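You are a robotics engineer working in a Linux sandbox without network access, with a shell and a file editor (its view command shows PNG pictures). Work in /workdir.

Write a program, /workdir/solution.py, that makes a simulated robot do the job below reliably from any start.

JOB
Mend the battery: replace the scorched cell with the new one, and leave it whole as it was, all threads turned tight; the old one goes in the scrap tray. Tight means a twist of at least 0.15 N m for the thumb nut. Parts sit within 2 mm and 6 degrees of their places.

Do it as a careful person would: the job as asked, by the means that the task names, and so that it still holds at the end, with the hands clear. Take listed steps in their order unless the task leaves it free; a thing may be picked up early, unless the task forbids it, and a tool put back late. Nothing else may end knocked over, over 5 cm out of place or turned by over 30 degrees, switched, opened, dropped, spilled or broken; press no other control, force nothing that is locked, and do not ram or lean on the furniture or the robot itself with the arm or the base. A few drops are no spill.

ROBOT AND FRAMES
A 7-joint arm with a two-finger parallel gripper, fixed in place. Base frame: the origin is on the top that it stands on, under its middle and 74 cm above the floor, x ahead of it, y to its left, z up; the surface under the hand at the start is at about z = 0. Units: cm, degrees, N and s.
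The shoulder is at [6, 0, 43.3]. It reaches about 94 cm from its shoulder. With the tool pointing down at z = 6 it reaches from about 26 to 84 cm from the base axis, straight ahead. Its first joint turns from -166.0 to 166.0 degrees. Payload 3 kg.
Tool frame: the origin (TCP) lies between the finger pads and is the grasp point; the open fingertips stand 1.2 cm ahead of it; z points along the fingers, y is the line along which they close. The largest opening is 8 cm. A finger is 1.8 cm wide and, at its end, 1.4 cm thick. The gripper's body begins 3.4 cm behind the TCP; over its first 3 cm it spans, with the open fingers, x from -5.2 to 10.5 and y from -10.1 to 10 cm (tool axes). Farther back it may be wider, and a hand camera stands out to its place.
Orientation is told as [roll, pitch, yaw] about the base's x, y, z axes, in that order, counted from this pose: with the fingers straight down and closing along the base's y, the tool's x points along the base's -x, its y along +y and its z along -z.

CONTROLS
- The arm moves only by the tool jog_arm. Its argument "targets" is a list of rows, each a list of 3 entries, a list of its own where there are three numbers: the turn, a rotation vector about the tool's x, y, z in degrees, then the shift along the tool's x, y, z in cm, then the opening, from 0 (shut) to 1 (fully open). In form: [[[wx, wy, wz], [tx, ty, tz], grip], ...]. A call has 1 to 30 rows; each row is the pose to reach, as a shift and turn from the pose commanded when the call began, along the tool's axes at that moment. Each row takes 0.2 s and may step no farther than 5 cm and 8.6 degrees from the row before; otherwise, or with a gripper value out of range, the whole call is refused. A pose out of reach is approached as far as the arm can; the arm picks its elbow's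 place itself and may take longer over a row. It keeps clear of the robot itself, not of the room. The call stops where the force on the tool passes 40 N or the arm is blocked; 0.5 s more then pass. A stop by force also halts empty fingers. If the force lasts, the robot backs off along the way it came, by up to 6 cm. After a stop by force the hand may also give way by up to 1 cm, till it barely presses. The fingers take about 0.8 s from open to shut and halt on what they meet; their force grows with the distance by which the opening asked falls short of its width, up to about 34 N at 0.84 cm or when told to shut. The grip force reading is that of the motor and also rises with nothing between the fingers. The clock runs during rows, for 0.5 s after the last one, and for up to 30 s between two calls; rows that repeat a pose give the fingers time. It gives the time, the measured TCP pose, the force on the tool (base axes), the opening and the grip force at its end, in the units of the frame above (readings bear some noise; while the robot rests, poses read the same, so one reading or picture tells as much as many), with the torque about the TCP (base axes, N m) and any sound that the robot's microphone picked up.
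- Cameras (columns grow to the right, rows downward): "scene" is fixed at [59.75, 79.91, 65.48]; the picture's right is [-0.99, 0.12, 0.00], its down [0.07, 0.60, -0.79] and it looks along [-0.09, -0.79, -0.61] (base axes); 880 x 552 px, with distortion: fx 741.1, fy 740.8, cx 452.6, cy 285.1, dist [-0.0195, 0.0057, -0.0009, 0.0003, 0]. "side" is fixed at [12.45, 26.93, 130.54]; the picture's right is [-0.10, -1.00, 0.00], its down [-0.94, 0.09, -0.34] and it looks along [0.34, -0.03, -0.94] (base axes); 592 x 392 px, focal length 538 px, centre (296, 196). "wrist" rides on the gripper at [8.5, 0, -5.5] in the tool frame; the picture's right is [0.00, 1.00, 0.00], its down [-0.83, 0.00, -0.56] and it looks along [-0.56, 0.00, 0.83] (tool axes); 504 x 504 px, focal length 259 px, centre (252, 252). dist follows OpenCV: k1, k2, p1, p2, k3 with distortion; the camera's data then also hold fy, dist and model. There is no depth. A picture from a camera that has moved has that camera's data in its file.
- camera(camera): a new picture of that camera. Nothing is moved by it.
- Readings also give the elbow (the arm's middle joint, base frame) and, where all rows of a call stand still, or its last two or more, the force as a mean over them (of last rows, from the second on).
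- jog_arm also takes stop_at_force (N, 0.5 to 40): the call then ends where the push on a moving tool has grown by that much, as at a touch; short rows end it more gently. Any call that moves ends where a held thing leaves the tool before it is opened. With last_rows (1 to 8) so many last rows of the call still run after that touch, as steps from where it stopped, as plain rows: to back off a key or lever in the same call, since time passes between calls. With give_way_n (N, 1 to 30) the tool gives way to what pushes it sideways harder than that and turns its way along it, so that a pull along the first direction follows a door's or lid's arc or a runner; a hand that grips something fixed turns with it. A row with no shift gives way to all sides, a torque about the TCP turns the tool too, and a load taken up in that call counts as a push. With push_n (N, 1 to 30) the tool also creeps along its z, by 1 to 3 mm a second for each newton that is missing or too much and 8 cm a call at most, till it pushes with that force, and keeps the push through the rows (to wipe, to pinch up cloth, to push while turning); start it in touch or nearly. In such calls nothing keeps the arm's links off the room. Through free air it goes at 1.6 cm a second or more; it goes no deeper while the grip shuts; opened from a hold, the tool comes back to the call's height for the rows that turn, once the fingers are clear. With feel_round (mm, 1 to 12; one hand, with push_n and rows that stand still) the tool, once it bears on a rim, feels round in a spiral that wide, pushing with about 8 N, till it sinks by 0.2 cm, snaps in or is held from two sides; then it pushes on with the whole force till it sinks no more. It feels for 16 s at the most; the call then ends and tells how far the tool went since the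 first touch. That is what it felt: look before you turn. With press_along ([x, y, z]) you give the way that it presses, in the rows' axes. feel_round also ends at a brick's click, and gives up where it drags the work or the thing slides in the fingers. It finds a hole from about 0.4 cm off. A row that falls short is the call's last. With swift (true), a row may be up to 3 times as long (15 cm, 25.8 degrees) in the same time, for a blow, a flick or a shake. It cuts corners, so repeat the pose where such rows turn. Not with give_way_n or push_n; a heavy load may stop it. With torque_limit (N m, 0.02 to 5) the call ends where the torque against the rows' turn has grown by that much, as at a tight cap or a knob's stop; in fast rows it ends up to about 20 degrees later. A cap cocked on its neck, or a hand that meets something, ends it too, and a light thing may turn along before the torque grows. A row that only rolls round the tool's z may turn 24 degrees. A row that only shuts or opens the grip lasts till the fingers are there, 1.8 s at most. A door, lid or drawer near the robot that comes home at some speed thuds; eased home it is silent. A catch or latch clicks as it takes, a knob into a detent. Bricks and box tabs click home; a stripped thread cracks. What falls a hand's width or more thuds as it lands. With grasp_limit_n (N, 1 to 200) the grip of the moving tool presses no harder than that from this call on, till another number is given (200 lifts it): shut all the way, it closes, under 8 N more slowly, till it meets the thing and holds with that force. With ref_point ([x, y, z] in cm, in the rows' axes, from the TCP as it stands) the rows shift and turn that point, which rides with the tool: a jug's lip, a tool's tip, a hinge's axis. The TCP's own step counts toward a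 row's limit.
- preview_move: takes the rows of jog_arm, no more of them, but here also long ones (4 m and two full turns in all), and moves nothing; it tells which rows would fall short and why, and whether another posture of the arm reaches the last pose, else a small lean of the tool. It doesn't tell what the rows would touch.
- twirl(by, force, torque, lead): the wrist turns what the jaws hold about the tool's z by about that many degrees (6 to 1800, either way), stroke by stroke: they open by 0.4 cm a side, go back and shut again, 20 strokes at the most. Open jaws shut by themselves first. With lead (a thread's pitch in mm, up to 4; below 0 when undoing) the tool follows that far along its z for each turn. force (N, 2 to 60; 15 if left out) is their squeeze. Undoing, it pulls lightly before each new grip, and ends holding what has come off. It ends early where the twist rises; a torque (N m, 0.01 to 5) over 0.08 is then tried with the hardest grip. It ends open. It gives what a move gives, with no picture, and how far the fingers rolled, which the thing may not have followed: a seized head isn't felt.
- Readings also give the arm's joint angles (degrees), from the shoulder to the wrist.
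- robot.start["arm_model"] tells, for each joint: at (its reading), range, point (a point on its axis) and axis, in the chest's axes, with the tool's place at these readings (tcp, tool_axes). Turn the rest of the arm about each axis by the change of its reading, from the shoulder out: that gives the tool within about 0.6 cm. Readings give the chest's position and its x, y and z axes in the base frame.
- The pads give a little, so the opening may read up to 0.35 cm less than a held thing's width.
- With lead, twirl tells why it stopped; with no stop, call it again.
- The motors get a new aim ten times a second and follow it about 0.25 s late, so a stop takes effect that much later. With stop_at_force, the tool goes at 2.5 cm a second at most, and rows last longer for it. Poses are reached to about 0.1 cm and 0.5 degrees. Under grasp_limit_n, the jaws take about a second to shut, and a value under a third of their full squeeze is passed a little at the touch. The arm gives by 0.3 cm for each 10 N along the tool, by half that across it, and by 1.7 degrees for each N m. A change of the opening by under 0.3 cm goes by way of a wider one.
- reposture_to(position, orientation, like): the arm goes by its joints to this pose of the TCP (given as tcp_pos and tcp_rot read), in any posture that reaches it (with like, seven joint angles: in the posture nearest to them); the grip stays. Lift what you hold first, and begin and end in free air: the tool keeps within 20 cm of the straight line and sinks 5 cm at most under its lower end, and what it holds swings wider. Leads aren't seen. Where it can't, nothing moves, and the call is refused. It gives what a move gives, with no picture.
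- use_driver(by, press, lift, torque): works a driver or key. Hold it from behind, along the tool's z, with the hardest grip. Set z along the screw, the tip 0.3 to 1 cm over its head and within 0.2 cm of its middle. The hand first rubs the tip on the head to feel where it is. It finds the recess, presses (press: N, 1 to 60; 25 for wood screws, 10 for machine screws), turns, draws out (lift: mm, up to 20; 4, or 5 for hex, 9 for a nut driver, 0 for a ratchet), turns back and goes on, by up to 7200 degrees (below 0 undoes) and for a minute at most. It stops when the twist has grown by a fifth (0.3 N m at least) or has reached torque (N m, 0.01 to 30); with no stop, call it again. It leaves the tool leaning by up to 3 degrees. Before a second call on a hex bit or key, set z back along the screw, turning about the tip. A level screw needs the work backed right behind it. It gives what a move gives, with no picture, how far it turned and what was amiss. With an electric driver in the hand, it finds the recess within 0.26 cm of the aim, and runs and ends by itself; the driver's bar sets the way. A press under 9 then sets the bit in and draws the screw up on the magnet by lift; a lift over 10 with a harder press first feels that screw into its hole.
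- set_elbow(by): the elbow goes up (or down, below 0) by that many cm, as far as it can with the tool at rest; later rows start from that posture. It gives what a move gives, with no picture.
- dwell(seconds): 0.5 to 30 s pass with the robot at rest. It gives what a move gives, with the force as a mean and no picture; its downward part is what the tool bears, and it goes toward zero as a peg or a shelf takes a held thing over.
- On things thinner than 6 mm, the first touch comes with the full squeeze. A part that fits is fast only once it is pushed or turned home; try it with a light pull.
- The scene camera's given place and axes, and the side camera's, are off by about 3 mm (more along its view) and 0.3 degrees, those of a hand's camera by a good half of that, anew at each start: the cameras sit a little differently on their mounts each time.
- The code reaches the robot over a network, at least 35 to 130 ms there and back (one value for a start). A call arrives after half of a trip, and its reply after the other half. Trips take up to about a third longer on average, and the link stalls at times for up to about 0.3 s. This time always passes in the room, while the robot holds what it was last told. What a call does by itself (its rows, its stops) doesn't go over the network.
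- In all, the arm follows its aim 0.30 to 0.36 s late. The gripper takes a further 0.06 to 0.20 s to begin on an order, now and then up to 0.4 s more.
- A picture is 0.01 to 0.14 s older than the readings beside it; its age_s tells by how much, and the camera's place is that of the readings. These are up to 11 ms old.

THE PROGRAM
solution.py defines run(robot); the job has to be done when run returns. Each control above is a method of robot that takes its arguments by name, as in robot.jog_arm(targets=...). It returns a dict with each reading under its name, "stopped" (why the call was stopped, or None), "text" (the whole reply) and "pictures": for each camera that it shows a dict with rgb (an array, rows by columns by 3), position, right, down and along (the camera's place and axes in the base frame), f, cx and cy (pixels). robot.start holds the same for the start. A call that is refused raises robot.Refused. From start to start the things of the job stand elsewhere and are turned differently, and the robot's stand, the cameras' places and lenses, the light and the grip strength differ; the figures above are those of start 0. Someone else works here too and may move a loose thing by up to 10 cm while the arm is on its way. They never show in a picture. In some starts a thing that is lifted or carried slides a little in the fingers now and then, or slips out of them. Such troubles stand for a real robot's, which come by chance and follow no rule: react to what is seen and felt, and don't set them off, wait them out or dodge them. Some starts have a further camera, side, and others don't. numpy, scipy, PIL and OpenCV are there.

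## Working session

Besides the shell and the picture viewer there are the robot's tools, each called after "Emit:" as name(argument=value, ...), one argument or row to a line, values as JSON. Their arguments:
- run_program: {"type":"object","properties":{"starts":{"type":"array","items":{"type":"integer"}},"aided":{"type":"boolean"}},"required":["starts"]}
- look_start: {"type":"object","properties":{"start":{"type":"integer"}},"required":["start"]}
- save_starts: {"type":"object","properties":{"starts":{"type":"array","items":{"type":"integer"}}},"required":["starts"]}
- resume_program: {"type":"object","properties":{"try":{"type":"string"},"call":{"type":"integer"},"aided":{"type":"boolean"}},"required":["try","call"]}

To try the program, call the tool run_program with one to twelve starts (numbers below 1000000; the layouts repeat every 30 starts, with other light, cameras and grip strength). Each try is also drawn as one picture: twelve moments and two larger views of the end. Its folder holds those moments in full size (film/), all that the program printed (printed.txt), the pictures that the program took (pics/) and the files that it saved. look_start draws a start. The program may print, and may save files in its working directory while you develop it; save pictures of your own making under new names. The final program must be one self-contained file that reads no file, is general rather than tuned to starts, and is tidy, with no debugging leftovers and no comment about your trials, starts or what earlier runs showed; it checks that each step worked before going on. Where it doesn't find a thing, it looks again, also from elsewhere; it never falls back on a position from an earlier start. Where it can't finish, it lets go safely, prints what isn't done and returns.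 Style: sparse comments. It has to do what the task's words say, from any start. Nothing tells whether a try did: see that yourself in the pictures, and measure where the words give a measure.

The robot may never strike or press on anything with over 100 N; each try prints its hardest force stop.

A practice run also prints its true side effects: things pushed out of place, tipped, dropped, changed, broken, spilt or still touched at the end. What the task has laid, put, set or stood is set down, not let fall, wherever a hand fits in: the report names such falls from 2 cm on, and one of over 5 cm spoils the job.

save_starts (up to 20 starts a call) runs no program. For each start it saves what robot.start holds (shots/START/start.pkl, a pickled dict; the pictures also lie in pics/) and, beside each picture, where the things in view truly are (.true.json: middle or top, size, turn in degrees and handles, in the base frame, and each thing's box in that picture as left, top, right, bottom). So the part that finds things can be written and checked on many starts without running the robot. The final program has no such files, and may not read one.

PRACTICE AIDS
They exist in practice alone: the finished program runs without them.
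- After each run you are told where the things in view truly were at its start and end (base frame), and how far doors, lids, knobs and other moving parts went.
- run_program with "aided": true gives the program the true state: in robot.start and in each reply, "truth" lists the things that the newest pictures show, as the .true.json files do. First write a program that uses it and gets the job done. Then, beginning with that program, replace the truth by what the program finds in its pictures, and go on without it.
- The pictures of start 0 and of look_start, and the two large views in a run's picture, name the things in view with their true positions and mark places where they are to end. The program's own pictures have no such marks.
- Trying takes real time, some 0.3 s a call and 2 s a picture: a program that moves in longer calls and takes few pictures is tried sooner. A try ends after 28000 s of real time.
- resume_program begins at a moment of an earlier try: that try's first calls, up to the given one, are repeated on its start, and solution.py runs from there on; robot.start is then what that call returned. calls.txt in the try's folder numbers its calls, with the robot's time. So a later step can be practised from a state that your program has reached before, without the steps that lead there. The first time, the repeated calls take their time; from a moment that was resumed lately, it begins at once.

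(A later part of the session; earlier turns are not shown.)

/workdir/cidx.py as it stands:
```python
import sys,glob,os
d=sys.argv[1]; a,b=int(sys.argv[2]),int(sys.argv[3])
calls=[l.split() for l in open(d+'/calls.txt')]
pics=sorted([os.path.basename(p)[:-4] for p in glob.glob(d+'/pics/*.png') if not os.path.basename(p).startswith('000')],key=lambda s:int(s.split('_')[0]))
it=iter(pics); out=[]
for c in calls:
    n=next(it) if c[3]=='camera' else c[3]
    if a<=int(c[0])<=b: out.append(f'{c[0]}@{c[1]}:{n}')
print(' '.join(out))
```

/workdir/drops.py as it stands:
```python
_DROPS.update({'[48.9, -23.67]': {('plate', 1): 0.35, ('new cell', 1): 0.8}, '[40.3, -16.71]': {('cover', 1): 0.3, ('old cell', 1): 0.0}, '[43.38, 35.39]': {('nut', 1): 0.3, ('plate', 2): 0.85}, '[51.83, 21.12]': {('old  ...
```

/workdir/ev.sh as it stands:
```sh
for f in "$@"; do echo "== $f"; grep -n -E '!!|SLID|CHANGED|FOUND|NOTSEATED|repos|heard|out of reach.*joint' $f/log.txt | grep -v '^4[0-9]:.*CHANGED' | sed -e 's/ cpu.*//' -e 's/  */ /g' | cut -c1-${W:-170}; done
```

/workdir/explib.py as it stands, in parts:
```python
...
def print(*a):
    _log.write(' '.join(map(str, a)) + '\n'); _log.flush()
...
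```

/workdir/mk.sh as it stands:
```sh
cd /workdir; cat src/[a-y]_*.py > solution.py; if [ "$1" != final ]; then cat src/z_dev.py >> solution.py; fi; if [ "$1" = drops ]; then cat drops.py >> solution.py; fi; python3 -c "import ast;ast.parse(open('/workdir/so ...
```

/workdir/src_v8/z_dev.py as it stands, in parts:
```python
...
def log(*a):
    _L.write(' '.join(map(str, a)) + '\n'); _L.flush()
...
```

```bash
cd /workdir && bash mk.sh final; W=130 bash ev.sh runs/045_*; cat > cl.py <<'EOF'
import sys,re
out=[]
for d in sys.argv[1:]:
    L=open(d+'/log.txt').read().split('\n')
    for i,l in enumerate(L):
        if 'rock_free/look' in l:
            q=[float(x.split(' q ')[1]) for x in L[i+1:i+7]]
            out.append((round(max(q[:3])-max(q[3:]),2),L[i+1].split()[2],max(q[:3]),max(q[3:]),d[14:],l.split()[0]))
print(len(out)); print(sorted(out)[-8:])
EOF
python3 cl.py runs/045_*
```

```text
== runs/045_start50011
53: # recheck CHANGED tray [37.3 -4.52 2.7 ] yaw 45.0 up [0. 0. 1.]; new cell [53. 30.58 4.65] yaw 45.0 up [0. 0. 1.] lost []
211: # check_load SLID cover [49.17 14.57 13.74] yaw 45.3 up [ 0. -0. 1.] in hand [-0.03 0. 4.09] [-0. -0.1 0. ]
415: # search FOUND old cell [37.09 -4.15 2.71] yaw 74.3 up [-0.27 -0.96 0. ]
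== runs/045_start51032
349: # check_load SLID old cell [47.86 -0.87 11.34] yaw -105.4 up [-0.22 -0.85 0.48] in hand [-0.06 -0.07 3.13] [ 0.75 1.2 -0. ]
400: # search FOUND old cell [47.91 -0.2 2.71] yaw -104.9 up [-0.26 -0.97 -0. ]
645: # check_load SLID nut [55.57 5.44 2.8 ] yaw -154.5 up [-0. 0. 1.] in hand [-0.06 -0.01 1.47] [ 0.01 0.16 -0. ]
== runs/045_start52053
403: # search FOUND old cell [48.31 17.73 2.71] yaw 157.8 up [-0.93 0.38 -0. ]
636: !! Setback it is not where it was
666: # search FOUND nut [48.62 1.27 2.11] yaw 10.0 up [-0. 0. 1.]
== runs/045_start53074
70: # search FOUND new cell [50.38 22.04 4.65] yaw 6.3 up [0. 0. 1.]
142: # recheck CHANGED tray [44.47 10.97 2.7 ] yaw 33.9 up [0. 0. 1.]; new cell [50.62 20.06 4.65] yaw 6.3 up [0. 0. 1.]; nut [54.
161: !! Setback it slipped out of the fingers
200: # recheck CHANGED tray [44.47 10.97 2.7 ] yaw 33.9 up [0. 0. 1.]; new cell [50.37 22.02 4.65] yaw 6.3 up [0. 0. 1.]; nut [54.
416: # check_load SLID old cell [44.46 10.88 11.11] yaw 154.3 up [-0.77 0.38 0.52] in hand [-0.31 -0.02 3.3 ] [ 0.14 -1.27 0. ]
464: # search FOUND old cell [45.18 10.72 2.71] yaw 153.8 up [-0.9 0.44 -0. ]
636:377 refit/insert/travel/move jog_a t 902.7 [57.22, 26.26, 18.83] [0.0, -0.1, 45.8] op 0.0 Fz -0.1 j [7, -6, 32] heard: thud|st
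637: !! Setback it slipped out of the fingers
646: # check_seat NOTSEATED cover [57.25 26.28 16.52] yaw 45.7 up [-0. -0. 1.]
674: # search FOUND cover [58.46 35.13 4.65] yaw 45.8 up [-0. 0. 1.]
== runs/045_start54095
404: # search FOUND old cell [43.68 2.54 2.71] yaw -105.4 up [-0.26 -0.96 -0. ]
== runs/045_start55116
272: # check_load SLID plate [60.13 44.45 11.27] yaw 45.3 up [-0. -0. 1.] in hand [ 0.02 -0.01 1.75] [ 0.06 -0.42 0. ]
398: # search FOUND old cell [51.76 12.48 2.71] yaw -12.6 up [-0.98 0.22 0. ]
== runs/045_start56137
274: # check_load SLID plate [55.97 40.58 11.54] yaw 45.0 up [-0. 0. 1.] in hand [-0.05 0. 1.57] [ 0.02 -0.24 0. ]
395: # search FOUND old cell [47.1 6.03 2.71] yaw 15.7 up [-0.96 -0.27 0. ]
436: !! Setback it slipped out of the fingers
445: # check_seat NOTSEATED new cell [60.79 26.66 15.54] yaw 45.0 up [0. 0. 1.]
467: # search FOUND new cell [65.29 35.27 4.65] yaw 7.5 up [-0. 0. 1.]
== runs/045_start57158
403: # search FOUND old cell [48.26 -0.23 2.71] yaw -103.7 up [-0.24 -0.97 -0. ]
== runs/045_start58179
396: # search FOUND old cell [43.95 9.42 2.71] yaw 14.0 up [-0.97 -0.24 0. ]
== runs/045_start59200
391: # search FOUND old cell [62.9 11.3 2.71] yaw 88.3 up [ 0.03 1. -0. ]
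430: # check_load SLID new cell [78.3 36.89 5.15] yaw 45.1 up [0. 0. 1.] in hand [1.25 0.04 3.74] [-0.11 20.09 0. ]
== runs/045_start60221
353: # check_load SLID old cell [44.39 9.82 11.04] yaw 14.9 up [0.79 0.22 0.57] in hand [-0.16 -0. 3.36] [ 0.35 2.36 -0. ]
398: # search FOUND old cell [43.14 9.89 2.71] yaw 15.6 up [-0.96 -0.27 0. ]
552: !! Setback it is not where it was
580: # search FOUND cover [35.31 21.24 4.65] yaw 44.8 up [-0. -0. 1.]
== runs/045_start61242
392: # search FOUND old cell [60.17 17.53 2.71] yaw 55.7 up [-0.56 -0.83 0. ]
48
[(-0.46, 'plate', 0.35, 0.81, '52053', '167'), (-0.45, 'cover', 0.5, 0.95, '50011', '152'), (-0.42, 'cover', 0.5, 0.92, '59200', '131'), (-0.41, 'cover', 0.57, 0.98, '58179', '343'), (-0.4, 'cover', 0.5, 0.9, '57158', '359'), (-0.38, 'cover', 0.56, 0.94, '57158', '137'), (-0.25, 'plate', 0.56, 0.81, '55116', '296'), (-0.22, 'plate', 0.7, 0.92, '60221', '296')]
```

```bash
cd /workdir && cp solution.py final_045.py && sed -n 158,161p runs/045_start53074/log.txt | cut -c1-150; bash mk.sh
```

```text
   . refine nut [60.5  26.11 12.16] yaw 45.1 up [-0.02 -0.02  1.  ] d [0.02 0.16 0.17] q 0.95
   # take nut [60.49 25.95 11.99] yaw 45.1 up [-0.01  0.    1.  ] in hand [0.04 0.   0.72] [-0. -0.  0.] cpu 0.1
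116 remove/unscrew/lift/creep jog_a t 491.5 [60.46, 25.93, 14.17] [0.6, 0.0, -104.8] op 0.0 Fz -0.4 j [45, -53, 43] stopped in row 4: the held thing l
   !! Setback it slipped out of the fingers
```

Emit:
run_program(
  starts=[62010,63034,64057,65079,66103,67126,68148,69171,70194,71215,72237,73259],
)

```text
start 62010: the program ran to its end; ended at 1525 s after 546 calls; force stops 0; side effects: none; picture: runs/046_start62010/film.png
truly, at the start (base frame, cm): new cell middle [63.4, 29.7, 4.7], turned -144.0 degrees; pack cover middle [56.2, 21.6, 7.0], turned -135.0 degrees; thumb nut middle [60.6, 26.0, 11.0], turned -135.0 degrees; thumb nut middle [51.8, 17.2, 11.0], turned -135.0 degrees; pack scrap top [44.5, 2.8, 1.8], turned -135.0 degrees; cell holder middle [56.2, 21.6, 6.3], turned -135.0 degrees; grey work board middle [56.2, 21.6, 1.4], turned -135.0 degrees
truly, at the end (base frame, cm): contact plate middle [56.2, 21.6, 9.0], turned -136.0 degrees; pack cover middle [56.2, 21.5, 7.0], turned -135.0 degrees; thumb nut middle [60.6, 25.9, 11.0], turned -95.0 degrees; thumb nut middle [51.8, 17.2, 11.0], turned -14.0 degrees; scorched cell middle [43.4, 2.4, 2.7], turned 164.0 degrees; cell holder middle [56.2, 21.5, 6.3], turned -135.0 degrees; grey work board middle [56.2, 21.6, 1.4], turned -135.0 degrees; scrap tray middle [44.5, 2.8, 2.7], turned -135.0 degrees; leaflet middle [75.3, -0.1, 13.3], turned -135.0 degrees
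The battery is mended.

start 63034: the program ran to its end; ended at 1423 s after 519 calls; force stops 0; side effects: none; picture: runs/046_start63034/film.png
truly, at the start (base frame, cm): new cell middle [50.3, 22.1, 4.7], turned -65.0 degrees; pack cover middle [56.2, 21.6, 7.0], turned -135.0 degrees; thumb nut middle [60.6, 26.0, 11.0], turned -135.0 degrees; thumb nut middle [51.8, 17.2, 11.0], turned -135.0 degrees; pack scrap top [44.4, 11.0, 1.8], turned 34.0 degrees; scrap tray middle [44.4, 11.0, 2.7], turned 34.0 degrees; leaflet middle [76.0, 1.8, 13.3], turned -135.0 degrees; cell holder middle [56.2, 21.6, 6.3], turned -135.0 degrees; grey work board middle [56.2, 21.6, 1.4], turned -135.0 degrees
truly, at the end (base frame, cm): battery cell middle [59.3, 24.6, 5.1], turned -135.0 degrees; battery cell middle [57.7, 23.1, 5.1], turned -135.0 degrees; new cell middle [56.1, 21.5, 5.1], turned 9.0 degrees; battery cell middle [54.7, 20.1, 5.1], turned -135.0 degrees; battery cell middle [53.1, 18.5, 5.1], turned -135.0 degrees; contact plate middle [56.2, 21.6, 9.0], turned -135.0 degrees; pack cover middle [56.2, 21.6, 7.0], turned -135.0 degrees; thumb nut middle [60.6, 25.9, 11.0], turned -7.0 degrees; thumb nut middle [51.8, 17.2, 11.0], turned -97.0 degrees; scorched cell middle [45.3, 10.9, 2.7], turned 65.0 degrees; pack scrap top [44.4, 11.0, 1.8], turned 34.0 degrees; cell holder middle [56.2, 21.6, 6.3], turned -135.0 degrees; grey work board middle [56.2, 21.6, 1.4], turned -135.0 degrees; scrap tray middle [44.4, 11.0, 2.7], turned 34.0 degrees; leaflet middle [76.0, 1.8, 13.3], turned -135.0 degrees
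The battery is mended.

start 64057: the program ran to its end; ended at 1500 s after 571 calls; force stops 0; side effects: none; picture: runs/046_start64057/film.png
truly, at the start (base frame, cm): new cell middle [68.2, 41.9, 4.7], turned -147.0 degrees; pack cover middle [59.7, 25.1, 7.0], turned -135.0 degrees; thumb nut middle [64.1, 29.5, 11.0], turned -135.0 degrees; thumb nut middle [55.4, 20.7, 11.0], turned -135.0 degrees; pack scrap top [48.1, 6.4, 1.8], turned -135.0 degrees; cell holder middle [59.7, 25.1, 6.3], turned -135.0 degrees; grey work board middle [59.7, 25.1, 1.4], turned -135.0 degrees; scrap tray middle [48.1, 6.4, 2.7], turned -135.0 degrees
truly, at the end (base frame, cm): pack cover middle [59.8, 25.1, 7.0], turned -135.0 degrees; thumb nut middle [64.1, 29.5, 11.0], turned 107.0 degrees; thumb nut middle [55.3, 20.7, 11.0], turned -51.0 degrees; scorched cell middle [47.2, 4.9, 2.7], turned -76.0 degrees; pack scrap top [48.1, 6.4, 1.8], turned -135.0 degrees; cell holder middle [59.7, 25.1, 6.3], turned -135.0 degrees; grey work board middle [59.7, 25.1, 1.4], turned -135.0 degrees; leaflet middle [79.0, 4.7, 13.3], turned -134.0 degrees; scrap tray middle [48.1, 6.4, 2.7], turned -135.0 degrees
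The battery is mended.

start 65079: the program ran to its end; ended at 1350 s after 485 calls; force stops 0; side effects: none; picture: runs/046_start65079/film.png
truly, at the start (base frame, cm): new cell middle [75.2, 44.2, 4.7], turned -151.0 degrees; pack cover middle [56.2, 28.6, 7.0], turned -135.0 degrees; thumb nut middle [60.6, 33.0, 11.0], turned -135.0 degrees; thumb nut middle [51.8, 24.3, 11.0], turned -135.0 degrees; pack scrap top [44.5, 9.9, 1.8], turned -135.0 degrees; scrap tray middle [44.5, 9.9, 2.7], turned -135.0 degrees; cell holder middle [56.2, 28.6, 6.3], turned -135.0 degrees; grey work board middle [56.2, 28.6, 1.4], turned -135.0 degrees
truly, at the end (base frame, cm): battery cell middle [59.2, 31.6, 5.1], turned -136.0 degrees; battery cell middle [57.7, 30.1, 5.1], turned -136.0 degrees; new cell middle [56.2, 28.6, 5.1], turned -152.0 degrees; battery cell middle [54.6, 27.1, 5.1], turned -136.0 degrees; battery cell middle [53.1, 25.6, 5.1], turned -136.0 degrees; contact plate middle [56.2, 28.7, 9.0], turned -136.0 degrees; pack cover middle [56.3, 28.6, 7.0], turned -135.0 degrees; thumb nut middle [60.6, 33.0, 11.0], turned 84.0 degrees; thumb nut middle [51.8, 24.3, 11.0], turned 3.0 degrees; scorched cell middle [43.7, 9.3, 2.7], turned -74.0 degrees; pack scrap top [44.5, 9.9, 1.8], turned -135.0 degrees; cell holder middle [56.2, 28.6, 6.3], turned -135.0 degrees; grey work board middle [56.2, 28.6, 1.4], turned -135.0 degrees; leaflet middle [76.0, 8.9, 13.3], turned -135.0 degrees; scrap tray middle [44.5, 9.9, 2.7], turned -135.0 degrees
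The battery is mended.

start 66103: the program ran to its end; ended at 1429 s after 532 calls; force stops 0; side effects: none; picture: runs/046_start66103/film.png
truly, at the start (base frame, cm): new cell middle [51.0, 10.0, 4.7], turned 60.0 degrees; pack cover middle [49.1, 21.6, 7.0], turned -135.0 degrees; thumb nut middle [53.5, 26.0, 11.0], turned -135.0 degrees; thumb nut middle [44.8, 17.2, 11.0], turned -135.0 degrees; pack scrap top [37.5, 2.8, 1.8], turned -135.0 degrees; cell holder middle [49.1, 21.6, 6.3], turned -135.0 degrees; grey work board middle [49.1, 21.6, 1.4], turned -135.0 degrees; scrap tray middle [37.5, 2.8, 2.7], turned -135.0 degrees
truly, at the end (base frame, cm): battery cell middle [47.6, 20.0, 5.1], turned -135.0 degrees; battery cell middle [46.1, 18.4, 5.1], turned -135.0 degrees; pack cover middle [49.2, 21.6, 7.0], turned -134.0 degrees; thumb nut middle [53.5, 25.9, 11.0], turned -97.0 degrees; thumb nut middle [44.7, 17.1, 11.0], turned -96.0 degrees; scorched cell middle [36.8, 2.2, 2.7], turned 166.0 degrees; pack scrap top [37.5, 2.8, 1.8], turned -135.0 degrees; cell holder middle [49.1, 21.5, 6.3], turned -135.0 degrees; grey work board middle [49.1, 21.6, 1.4], turned -135.0 degrees; scrap tray middle [37.5, 2.8, 2.7], turned -135.0 degrees; leaflet middle [71.1, 3.1, 13.3], turned -136.0 degrees
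The battery is mended.

start 67126: the program ran to its end; ended at 1422 s after 508 calls; force stops 0; side effects: none; picture: runs/046_start67126/film.png
truly, at the start (base frame, cm): new cell middle [71.8, 44.1, 4.7], turned -8.0 degrees; pack cover middle [59.8, 25.1, 7.0], turned -135.0 degrees; thumb nut middle [64.1, 29.5, 11.0], turned -135.0 degrees; thumb nut middle [55.4, 20.7, 11.0], turned -135.0 degrees; pack scrap top [48.1, 6.4, 1.8], turned -135.0 degrees; scrap tray middle [48.1, 6.4, 2.7], turned -135.0 degrees; cell holder middle [59.8, 25.1, 6.3], turned -135.0 degrees; grey work board middle [59.8, 25.1, 1.4], turned -135.0 degrees; leaflet middle [80.4, 5.1, 13.3], turned -135.0 degrees
truly, at the end (base frame, cm): battery cell middle [62.8, 28.1, 5.1], turned -135.0 degrees; battery cell middle [61.3, 26.6, 5.1], turned -135.0 degrees; new cell middle [59.7, 25.0, 5.1], turned -8.0 degrees; battery cell middle [58.2, 23.5, 5.1], turned -135.0 degrees; battery cell middle [56.7, 22.0, 5.1], turned -135.0 degrees; contact plate middle [59.7, 25.0, 9.0], turned -135.0 degrees; pack cover middle [59.8, 25.0, 7.0], turned -135.0 degrees; thumb nut middle [64.1, 29.4, 11.0], turned 88.0 degrees; thumb nut middle [55.3, 20.6, 11.0], turned 12.0 degrees; scorched cell middle [47.3, 5.9, 2.7], turned -75.0 degrees; pack scrap top [48.1, 6.4, 1.8], turned -135.0 degrees; cell holder middle [59.7, 25.0, 6.3], turned -135.0 degrees; grey work board middle [59.7, 25.1, 1.4], turned -135.0 degrees; scrap tray middle [48.1, 6.4, 2.7], turned -135.0 degrees; leaflet middle [80.4, 5.1, 13.3], turned -135.0 degrees
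The battery is mended.

start 68148: the program ran to its end; ended at 1470 s after 547 calls; force stops 0; side effects: none; picture: runs/046_start68148/film.png
truly, at the start (base frame, cm): new cell middle [60.0, 50.5, 4.7], turned 105.0 degrees; pack cover middle [52.7, 32.2, 7.0], turned -135.0 degrees; thumb nut middle [57.1, 36.6, 11.0], turned -135.0 degrees; thumb nut middle [48.3, 27.8, 11.0], turned -135.0 degrees; pack scrap top [41.0, 13.4, 1.8], turned -135.0 degrees; cell holder middle [52.7, 32.2, 6.3], turned -135.0 degrees; grey work board middle [52.7, 32.2, 1.4], turned -135.0 degrees; scrap tray middle [41.0, 13.4, 2.7], turned -135.0 degrees; leaflet middle [72.2, 11.4, 13.3], turned -135.0 degrees
truly, at the end (base frame, cm): battery cell middle [55.7, 35.1, 5.1], turned -136.0 degrees; battery cell middle [54.2, 33.7, 5.1], turned -136.0 degrees; new cell middle [52.7, 32.1, 5.1], turned 104.0 degrees; battery cell middle [51.1, 30.7, 5.1], turned -136.0 degrees; battery cell middle [49.6, 29.2, 5.1], turned -136.0 degrees; contact plate middle [52.6, 32.1, 9.0], turned -136.0 degrees; pack cover middle [52.6, 32.2, 7.0], turned -136.0 degrees; thumb nut middle [57.1, 36.5, 11.0], turned 13.0 degrees; thumb nut middle [48.2, 27.8, 11.0], turned -2.0 degrees; scorched cell middle [40.2, 12.7, 2.7], turned -75.0 degrees; pack scrap top [41.0, 13.4, 1.8], turned -135.0 degrees; cell holder middle [52.7, 32.2, 6.3], turned -135.0 degrees; grey work board middle [52.7, 32.2, 1.4], turned -135.0 degrees; scrap tray middle [41.0, 13.4, 2.7], turned -135.0 degrees; leaflet middle [72.2, 11.4, 13.3], turned -135.0 degrees
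The battery is mended.

start 69171: the program ran to its end; ended at 1373 s after 497 calls; force stops 0; side effects: none; picture: runs/046_start69171/film.png
truly, at the start (base frame, cm): new cell middle [80.5, 28.1, 4.7], turned -144.0 degrees; pack cover middle [59.7, 18.0, 7.0], turned -135.0 degrees; thumb nut middle [64.1, 22.4, 11.0], turned -135.0 degrees; thumb nut middle [55.4, 13.7, 11.0], turned -135.0 degrees; pack scrap top [48.1, -0.7, 1.8], turned -135.0 degrees; cell holder middle [59.7, 18.0, 6.3], turned -135.0 degrees; grey work board middle [59.7, 18.0, 1.4], turned -135.0 degrees; scrap tray middle [48.1, -0.7, 2.7], turned -135.0 degrees; leaflet middle [79.8, -2.6, 13.3], turned -135.0 degrees
truly, at the end (base frame, cm): battery cell middle [62.8, 21.0, 5.1], turned -136.0 degrees; battery cell middle [61.2, 19.5, 5.1], turned -136.0 degrees; new cell middle [59.7, 18.0, 5.1], turned -145.0 degrees; battery cell middle [58.2, 16.5, 5.1], turned -135.0 degrees; battery cell middle [56.6, 15.0, 5.1], turned -135.0 degrees; contact plate middle [59.7, 18.0, 9.0], turned -136.0 degrees; pack cover middle [59.7, 18.0, 7.0], turned -135.0 degrees; thumb nut middle [64.1, 22.4, 11.0], turned 87.0 degrees; thumb nut middle [55.3, 13.7, 11.0], turned -5.0 degrees; scorched cell middle [48.0, -0.3, 2.7], turned 165.0 degrees; pack scrap top [48.1, -0.7, 1.8], turned -135.0 degrees; cell holder middle [59.7, 18.0, 6.3], turned -135.0 degrees; grey work board middle [59.7, 18.0, 1.4], turned -135.0 degrees; scrap tray middle [48.1, -0.7, 2.7], turned -135.0 degrees; leaflet middle [79.8, -2.6, 13.3], turned -135.0 degrees
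The battery is mended.

start 70194: the program ran to its end; ended at 1441 s after 507 calls; force stops 0; side effects: none; picture: runs/046_start70194/film.png
truly, at the start (base frame, cm): new cell middle [58.1, 32.3, 4.7], turned 129.0 degrees; pack cover middle [49.1, 21.6, 7.0], turned -135.0 degrees; thumb nut middle [53.5, 26.0, 11.0], turned -135.0 degrees; thumb nut middle [44.8, 17.2, 11.0], turned -135.0 degrees; pack scrap top [37.5, 2.8, 1.8], turned -135.0 degrees; cell holder middle [49.1, 21.6, 6.3], turned -135.0 degrees; grey work board middle [49.1, 21.6, 1.4], turned -135.0 degrees; scrap tray middle [37.5, 2.8, 2.7], turned -135.0 degrees
truly, at the end (base frame, cm): battery cell middle [52.1, 24.6, 5.1], turned -135.0 degrees; battery cell middle [50.6, 23.1, 5.1], turned -135.0 degrees; new cell middle [49.1, 21.5, 5.1], turned 144.0 degrees; battery cell middle [47.5, 20.1, 5.1], turned -135.0 degrees; battery cell middle [46.0, 18.5, 5.1], turned -135.0 degrees; contact plate middle [49.1, 21.6, 9.0], turned -135.0 degrees; pack cover middle [49.1, 21.5, 7.0], turned -135.0 degrees; thumb nut middle [53.4, 25.9, 11.0], turned 6.0 degrees; thumb nut middle [44.7, 17.2, 11.0], turned -37.0 degrees; scorched cell middle [36.4, 2.4, 2.7], turned 165.0 degrees; pack scrap top [37.5, 2.8, 1.8], turned -135.0 degrees; cell holder middle [49.1, 21.6, 6.3], turned -135.0 degrees; grey work board middle [49.1, 21.6, 1.4], turned -135.0 degrees; scrap tray middle [37.5, 2.8, 2.7], turned -135.0 degrees; leaflet middle [72.9, 4.4, 13.3], turned -135.0 degrees
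The battery is mended.

start 71215: the program ran to its end; ended at 1343 s after 490 calls; force stops 0; side effects: none; picture: runs/046_start71215/film.png
truly, at the start (base frame, cm): new cell middle [66.3, 9.5, 4.7], turned 146.0 degrees; pack cover middle [56.2, 14.5, 7.0], turned -135.0 degrees; thumb nut middle [60.6, 18.9, 11.0], turned -135.0 degrees; thumb nut middle [51.8, 10.1, 11.0], turned -135.0 degrees; pack scrap top [44.5, -4.2, 1.8], turned -135.0 degrees; scrap tray middle [44.5, -4.2, 2.7], turned -135.0 degrees; leaflet middle [76.4, -6.0, 13.3], turned -135.0 degrees; cell holder middle [56.2, 14.5, 6.3], turned -135.0 degrees; grey work board middle [56.2, 14.5, 1.4], turned -135.0 degrees
truly, at the end (base frame, cm): battery cell middle [59.3, 17.5, 5.1], turned -136.0 degrees; battery cell middle [57.7, 16.0, 5.1], turned -135.0 degrees; new cell middle [56.2, 14.4, 5.1], turned 130.0 degrees; battery cell middle [54.6, 13.0, 5.1], turned -135.0 degrees; battery cell middle [53.1, 11.4, 5.1], turned -136.0 degrees; contact plate middle [56.2, 14.4, 9.0], turned -136.0 degrees; pack cover middle [56.2, 14.5, 7.0], turned -135.0 degrees; thumb nut middle [60.6, 18.8, 11.0], turned -86.0 degrees; thumb nut middle [51.8, 10.1, 11.0], turned -1.0 degrees; scorched cell middle [44.3, -3.9, 2.7], turned 165.0 degrees; pack scrap top [44.5, -4.2, 1.8], turned -135.0 degrees; cell holder middle [56.2, 14.5, 6.3], turned -135.0 degrees; grey work board middle [56.2, 14.5, 1.4], turned -135.0 degrees; scrap tray middle [44.5, -4.2, 2.7], turned -135.0 degrees; leaflet middle [76.4, -6.0, 13.3], turned -135.0 degrees
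The battery is mended.

start 72237: the program ran to its end; ended at 1483 s after 788 calls; force stops 0; side effects: none; picture: runs/046_start72237/film.png
truly, at the start (base frame, cm): new cell middle [66.8, 33.2, 4.7], turned -118.0 degrees; pack cover middle [52.7, 25.1, 7.0], turned -135.0 degrees; thumb nut middle [57.1, 29.5, 11.0], turned -135.0 degrees; thumb nut middle [48.3, 20.7, 11.0], turned -135.0 degrees; pack scrap top [41.0, 6.4, 1.8], turned -135.0 degrees; cell holder middle [52.7, 25.1, 6.3], turned -135.0 degrees; grey work board middle [52.7, 25.1, 1.4], turned -135.0 degrees; scrap tray middle [41.0, 6.4, 2.7], turned -135.0 degrees
truly, at the end (base frame, cm): battery cell middle [55.7, 28.1, 5.1], turned -135.0 degrees; battery cell middle [54.1, 26.6, 5.1], turned -135.0 degrees; new cell middle [64.7, 24.4, 2.3], turned 135.0 degrees; battery cell middle [51.1, 23.5, 5.1], turned -135.0 degrees; battery cell middle [49.6, 22.0, 5.1], turned -135.0 degrees; contact plate middle [64.1, 44.9, 2.1], turned -135.0 degrees; pack cover middle [36.7, 24.0, 4.6], turned -135.0 degrees; thumb nut middle [54.7, 40.0, 2.1], turned -50.0 degrees; thumb nut middle [48.4, 12.3, 2.1], turned 39.0 degrees; scorched cell middle [40.4, 5.7, 2.7], turned -74.0 degrees; pack scrap top [41.0, 6.4, 1.8], turned -135.0 degrees; cell holder middle [52.6, 25.1, 6.3], turned -135.0 degrees; leaflet middle [72.4, 4.6, 13.3], turned -136.0 degrees; grey work board middle [52.7, 25.1, 1.4], turned -135.0 degrees; scrap tray middle [41.0, 6.4, 2.7], turned -135.0 degrees
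Could not put in the new cell: the new cell does not stay in its place.
Not done: put in the new cell; put back the contact plate; put back the cover; screw the first thumb nut tight; screw the second thumb nut tight; check that the first thumb nut is still tight; check the cover and stand clear.

start 73259: the program ran to its end; ended at 1417 s after 496 calls; force stops 0; side effects: none; picture: runs/046_start73259/film.png
truly, at the start (base frame, cm): new cell middle [76.9, 25.7, 4.7], turned 132.0 degrees; pack cover middle [59.7, 18.0, 7.0], turned -135.0 degrees; thumb nut middle [64.1, 22.4, 11.0], turned -135.0 degrees; thumb nut middle [55.4, 13.7, 11.0], turned -135.0 degrees; pack scrap top [65.1, 9.0, 1.8], turned 39.0 degrees; scrap tray middle [65.1, 9.0, 2.7], turned 39.0 degrees; leaflet middle [79.5, -1.7, 13.3], turned -135.0 degrees; cell holder middle [59.7, 18.0, 6.3], turned -135.0 degrees; grey work board middle [59.7, 18.0, 1.4], turned -135.0 degrees
truly, at the end (base frame, cm): battery cell middle [62.8, 21.0, 5.1], turned -135.0 degrees; battery cell middle [61.2, 19.5, 5.1], turned -135.0 degrees; new cell middle [59.7, 17.9, 5.1], turned 131.0 degrees; battery cell middle [58.2, 16.5, 5.1], turned -135.0 degrees; battery cell middle [56.7, 14.9, 5.1], turned -135.0 degrees; contact plate middle [59.7, 18.0, 9.0], turned -135.0 degrees; pack cover middle [59.8, 17.9, 7.0], turned -135.0 degrees; thumb nut middle [64.1, 22.3, 11.0], turned 93.0 degrees; thumb nut middle [55.3, 13.6, 11.0], turned -84.0 degrees; scorched cell middle [64.9, 7.9, 2.7], turned -23.0 degrees; pack scrap top [65.1, 9.0, 1.8], turned 39.0 degrees; cell holder middle [59.7, 18.0, 6.3], turned -135.0 degrees; grey work board middle [59.7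, 18.0, 1.4], turned -135.0 degrees; scrap tray middle [65.1, 9.0, 2.7], turned 39.0 degrees; leaflet middle [79.5, -1.7, 13.3], turned -135.0 degrees
The battery is mended.
```

```bash
cd /workdir && bash mk.sh final; W=110 bash ev.sh runs/046_* | grep -v "FOUND old cell\|SLID old cell\|CHANGED"; python3 cl.py runs/046_* | cut -c1-400
```

```text
== runs/046_start62010
584: !! Setback it slipped out of the fingers
612: # search FOUND cover [42.42 18.58 4.65] yaw 44.1 up [-0. 0. 1.]
== runs/046_start63034
66: # search FOUND new cell [50.38 22.02 4.65] yaw -1.2 up [0. 0. 1.]
110: # check_load SLID nut [54.15 6.66 12.08] yaw 105.4 up [-0. -0. 1.] in hand [ 0.08 -0.02 0.98] [-0.02 -0.5
174: # check_load SLID nut [68.79 25.71 12.03] yaw -163.9 up [-0. 0. 1.] in hand [-0.08 -0.01 1.01] [-0.01 0.3
196: # check_load SLID nut [68.85 25.67 4.66] yaw -163.9 up [-0. 0. 1.] in hand [-0.08 -0.01 1.24] [-0.01 0.35
== runs/046_start64057
576:333 refit/insert/travel/move jog_a t 803.7 [59.81, 27.72, 18.82] [-0.1, 0.1, 45.1] op 0.0 Fz -0.5 j [6, -6
577: !! Setback it slipped out of the fingers
586: # check_seat NOTSEATED cover [59.79 27.75 16.51] yaw 45.0 up [-0. -0. 1.]
614: # search FOUND cover [59.85 36.6 4.65] yaw 45.8 up [-0. 0. 1.]
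705: !! Setback it is not where it was
735: # search FOUND nut [47.95 28.21 2.11] yaw 16.3 up [-0. 0. 1.]
== runs/046_start65079
== runs/046_start66103
496: !! Setback it is not where it was
520: # search FOUND plate [55.44 39.17 1.53] yaw 46.6 up [-0. -0. 1.]
== runs/046_start67126
== runs/046_start68148
571: # search FOUND cover [28.65 25.48 4.65] yaw 44.5 up [-0. 0. 1.]
600: !! Setback it slipped out of the fingers
632: # search FOUND cover [28.61 25.41 4.65] yaw 44.9 up [-0. 0. 1.]
== runs/046_start69171
== runs/046_start70194
== runs/046_start71215
== runs/046_start72237
444:253 refit/insert/travel/move jog_a t 689.2 [53.11, 25.3, 18.57] [0.0, -0.4, 45.3] op 0.01 Fz -0.2 j [2, -1
445: !! Setback it slipped out of the fingers
454: # check_seat NOTSEATED new cell [53.17 25.36 15.61] yaw 45.1 up [-0. -0. 1.]
476: # search FOUND new cell [60.98 29.89 4.65] yaw -3.7 up [0. 0. 1.]
511: !! Setback it slipped out of the fingers
547: # search FOUND new cell [59.06 33.36 2.31] yaw 121.2 up [-0.52 0.86 -0. ]
635: # search FOUND new cell [64.67 24.21 2.31] yaw 45.3 up [ 0.7 0.71 -0. ]
716: # search FOUND new cell [64.7 24.34 2.31] yaw 45.3 up [ 0.7 0.71 -0. ]
795: # search FOUND new cell [64.71 24.44 2.31] yaw 45.2 up [ 0.7 0.71 -0. ]
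872: # search FOUND new cell [64.69 24.41 2.31] yaw 45.5 up [ 0.7 0.71 -0. ]
948: # search FOUND new cell [64.59 24.41 2.31] yaw -134.5 up [0.7 0.71 0. ]
1025: # search FOUND new cell [64.7 24.42 2.31] yaw 45.3 up [ 0.7 0.71 -0. ]
1105: # search FOUND new cell [64.63 24.42 2.31] yaw -134.9 up [0.71 0.71 0. ]
1185: # search FOUND new cell [64.66 24.43 2.31] yaw -134.7 up [0.7 0.71 0. ]
1266: # search FOUND new cell [64.69 24.41 2.31] yaw -135.4 up [0.71 0.7 0. ]
1318: !! Failure the new cell does not stay in its place
== runs/046_start73259
46
[(-0.42, 'cover', 0.54, 0.96, '62010', '138'), (-0.41, 'cover', 0.49, 0.9, '67126', '136'), (-0.41, 'cover', 0.56, 0.97, '70194', '358'), (-0.41, 'cover', 0.57, 0.98, '73259', '343'), (-0.39, 'cover', 0.56, 0.95, '64057', '138'), (-0.39, 'cover', 0.58, 0.97, '71215', '345'), (-0.38, 'cover', 0.57, 0.95, '70194', '141'), (-0.28, 'plate', 0.68, 0.96, '71215', '171')]
```

```bash
cd /workdir && sed -n '505,512p;635,716p' runs/046_start72237/log.txt | sed -e 's/  */ /g' -e 's#refit/tidy/shift/##' -e 's/ cpu.*//' | awk '/refine/{n++; if(n>1) next} !/refine/{n=0} {print}' | cut -c1-165; python3 cidx.py runs/046_start72237 375 400
```

```text
 . refine new cell [60.99 29.93 7.11] yaw -3.7 up [-0. 0.01 1. ] d [ 0. 0.01 -0. ] q 0.79
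297 refit/insert/travel/move jog_a t 760.7 [61.03, 29.91, 18.42] [-0.1, 0.1, 30.0] op 0.0 Fz 0.4 j [6, -6, 37] stopped in row 7: the held thing left the tool; the co
 !! Setback it slipped out of the fingers
298 recover dwell t 764.2 [61.03, 29.91, 18.4] [-0.1, 0.1, 30.0] op 0.0 Fz 0.0 j [6, -6, 37] 
 # search FOUND new cell [64.67 24.21 2.31] yaw 45.3 up [ 0.7 0.71 -0. ]
377 pick/reach_for/travel/move jog_a t 895.0 [60.49, 21.4, 14.49] [-0.1, 0.1, 70.1] op 7.98 Fz -0.4 j [-18, 20, 30] 
378 pick/reach_for/travel/move jog_a t 897.1 [66.48, 26.04, 14.45] [0.0, -0.1, 45.1] op 7.98 Fz -0.5 j [-21, 24, 39] 
379 pick/reach_for/look wrist
380 pick/reach_for/look scene
381 pick/reach_for/jaws jog_a t 898.8 [66.47, 26.04, 14.47] [0.0, -0.1, 45.1] op 3.16 Fz -0.2 j [-21, 24, 39] 
382 pick/reach_for/move jog_a t 900.7 [66.51, 26.14, 6.23] [0.0, -0.1, 45.1] op 3.16 Fz 0.1 j [-18, 27, 34] 
383 pick/reach_for/look wrist
 . refine new cell [64.67 24.24 2.31] yaw 45.3 up [ 0.7 0.71 -0. ] d [0. 0.03 0. ] q 0.87
384 pick/reach_for/move jog_a t 902.4 [66.52, 26.12, 5.55] [0.0, -0.1, 45.1] op 3.16 Fz 0.6 j [-18, 27, 34] 
385 pick/reach_for/creep jog_a t 904.3 [66.51, 26.16, 2.86] [0.0, -0.1, 45.1] op 3.16 Fz -0.7 j [-16, 28, 32] 
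386 pick/reach_for/settle/move jog_a t 905.9 [66.5, 26.16, 2.75] [0.0, -0.1, 45.1] op 3.16 Fz 0.7 j [-16, 28, 32] 
387 pick/reach_for/settle jog_a t 907.0 [66.5, 26.16, 2.75] [0.0, -0.1, 45.1] op 3.16 Fz -0.6 j [-16, 28, 32] 
388 pick/reach_for/settle jog_a t 908.2 [66.48, 26.06, 2.75] [0.0, -0.1, 45.1] op 3.16 Fz 0.0 j [-16, 28, 32] 
389 pick/jaws jog_a t 909.5 [66.48, 26.06, 2.75] [0.0, -0.1, 45.1] op 1.69 Fz -0.3 j [-16, 27, 32] 
390 pick/take/look wrist
 . refine new cell [64.6 24.18 2.43] yaw 45.2 up [ 0.7 0.71 -0.02] d [-0.07 -0.06 0.12] q 0.73
 # take new cell [64.67 24.24 2.31] yaw 45.3 up [ 0.71 0.71 -0. ] in hand [ 2.57 -0. 0.44] [ 0. 90.1 -0. ]
391 pick/lift/creep jog_a t 911.2 [66.51, 26.02, 4.22] [0.0, -0.1, 45.1] op 1.69 Fz -1.0 j [-17, 27, 33] 
392 park/set_down/check_load/look wrist
 . refine new cell [64.63 24.14 3.9 ] yaw 45.2 up [ 0.7 0.71 -0.02] d [-0. 0. 0.] q 0.76
393 park/set_down/look scene
394 park/set_down/travel/move jog_a t 914.8 [66.52, 26.03, 5.21] [0.0, -0.1, 45.1] op 1.69 Fz -0.6 j [-17, 27, 33] 
395 park/set_down/travel/move jog_a t 916.3 [66.53, 26.21, 5.18] [0.0, -0.1, 45.1] op 1.69 Fz 0.2 j [-17, 27, 33] 
396 park/set_down/check_load/look wrist
 . refine new cell [64.66 24.32 4.86] yaw 45.2 up [ 0.7 0.71 -0.02] d [ 0. -0. -0.] q 0.74
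397 park/set_down/look scene
398 park/set_down/creep jog_a t 918.7 [66.55, 26.18, 3.24] [0.0, -0.1, 45.1] op 1.69 Fz -1.0 j [-17, 28, 32] 
399 park/set_down/creep jog_a t 920.5 [66.53, 26.17, 2.73] [0.0, 0.0, 45.1] op 1.69 Fz 0.2 j [-17, 28, 32] stopped in row 6
400 park/set_down/check_load/look wrist
 . refine new cell [64.65 24.29 2.42] yaw 45.2 up [ 0.7 0.71 -0.02] d [0. 0. 0.] q 0.75
401 park/set_down/let_go/jaws jog_a t 922.8 [66.53, 26.17, 2.74] [0.0, -0.1, 45.1] op 3.0 Fz 0.1 j [-17, 28, 32] 
402 park/set_down/let_go/rise/creep jog_a t 924.7 [66.51, 26.29, 5.27] [-0.1, -0.1, 45.1] op 3.0 Fz -0.1 j [-18, 27, 34] 
403 park/set_down/let_go/rise/move jog_a t 926.6 [66.51, 26.24, 14.56] [-0.1, -0.1, 45.1] op 3.0 Fz -0.7 j [-21, 23, 39] 
404 refit/find_lost/find_lost/search/jaws jog_a t 928.0 [66.51, 26.25, 14.55] [-0.1, -0.1, 45.1] op 7.99 Fz 0.8 j [-21, 23, 39] 
405 refit/find_lost/find_lost/search/look_at/travel/move jog_a t 930.1 [66.49, 26.2, 28.0] [-0.1, -0.1, 45.1] op 7.99 Fz -0.6 j [-26, 17, 52] 
406 refit/find_lost/find_lost/search/look_at/travel/move jog_a t 932.3 [56.42, 16.16, 27.98] [-0.1, -0.1, 45.1] op 7.99 Fz -0.1 j [-31, 9, 40] 
407 refit/find_lost/find_lost/search/look_at/travel/raise_elbow set_e t 933.3 [56.42, 16.16, 27.97] [-0.1, 0.0, 45.1] op 7.99 Fz 0.0 j [-31, 9, 40] out of reach, app
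408 refit/find_lost/find_lost/search/look_at/travel/move jog_a t 934.8 [56.52, 16.18, 27.97] [-0.1, 0.0, 45.1] op 7.99 Fz 0.6 j [-31, 9, 40] 
409 refit/find_lost/find_lost/search/look_at/travel/raise_elbow set_e t 935.9 [56.52, 16.18, 27.97] [0.0, -0.1, 45.1] op 7.99 Fz 0.0 j [-31, 9, 40] out of reach, app
410 refit/find_lost/find_lost/search/look_at/look wrist
411 refit/find_lost/find_lost/search/look_on/look scene
412 refit/find_lost/find_lost/search/look_on/look side
413 refit/find_lost/find_lost/search/examine/look_at/travel/untwist/raise_elbow set_e t 937.4 [56.52, 16.18, 27.97] [-0.1, -0.1, 45.1] op 7.99 Fz -0.4 j [-31, 9, 40]
414 refit/find_lost/find_lost/search/examine/look_at/travel/move jog_a t 940.8 [63.32, 24.81, 28.03] [-0.2, 0.2, -30.1] op 7.99 Fz 0.5 j [-39, 24, 50] 
415 refit/find_lost/find_lost/search/examine/look_at/travel/raise_elbow set_e t 942.0 [63.32, 24.8, 28.03] [-0.2, 0.2, -30.1] op 7.99 Fz -0.1 j [-31, 18, 49] out of 
416 refit/find_lost/find_lost/search/examine/look_at/travel/move jog_a t 944.2 [63.38, 25.02, 13.49] [0.4, 0.0, -30.0] op 7.99 Fz 0.2 j [-22, 26, 34] 
417 refit/find_lost/find_lost/search/examine/look_at/look wrist
418 refit/find_lost/find_lost/search/examine/look_at/travel/move jog_a t 948.1 [63.92, 23.09, 13.52] [0.2, -0.4, 59.8] op 7.99 Fz -0.2 j [-5, 7, 32] 
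419 refit/find_lost/find_lost/search/examine/look_at/look wrist
420 refit/find_lost/find_lost/search/examine/look_at/travel/move jog_a t 951.9 [65.76, 23.68, 13.51] [-0.2, 0.0, 150.0] op 7.99 Fz 0.3 j [12, -14, 35] 
421 refit/find_lost/find_lost/search/examine/look_at/look wrist
 . refine new cell [64.69 24.11 4.65] yaw 8.7 up [ 0. -0. 1.] d [ 0.06 -0. 0. ] q 0.15
422 refit/find_lost/find_lost/search/examine/locate/find_plus_end/look_at/travel/move jog_a t 955.9 [67.65, 28.64, 13.49] [-0.2, 0.1, -159.7] op 7.99 Fz -0.1 j [22, 
423 refit/find_lost/find_lost/search/examine/locate/find_plus_end/look_at/travel/move jog_a t 957.6 [67.65, 28.72, 7.26] [-0.2, 0.1, -159.7] op 7.99 Fz -0.1 j [20, -
424 refit/find_lost/find_lost/search/examine/locate/find_plus_end/look_at/look wrist
425 refit/find_lost/find_lost/search/examine/locate/find_plus_end/look_at/travel/move jog_a t 962.5 [60.56, 21.61, 7.28] [-0.1, -0.4, 70.3] op 7.99 Fz 0.6 j [-4, 8, 
426 refit/find_lost/find_lost/search/examine/locate/find_plus_end/look_at/look wrist
 . white_ring (-1,) 1.0
 . white_ring (1,) -1.0
 # search FOUND new cell [64.7 24.34 2.31] yaw 45.3 up [ 0.7 0.71 -0. ]
375@891.2:jog_arm 376@891.3:394_wrist 377@895.0:jog_arm 378@897.1:jog_arm 379@897.2:397_wrist 380@897.3:398_scene 381@898.8:jog_arm 382@900.7:jog_arm 383@900.8:401_wrist 384@902.4:jog_arm 385@904.3:jog_arm 386@905.9:jog_arm 387@907.0:jog_arm 388@908.2:jog_arm 389@909.5:jog_arm 390@909.6:408_wrist 391@911.2:jog_arm 392@911.2:410_wrist 393@911.6:411_scene 394@914.8:jog_arm 395@916.3:jog_arm 396@916.4:414_wrist 397@916.8:415_scene 398@918.7:jog_arm 399@920.5:jog_arm 400@920.6:418_wrist
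```

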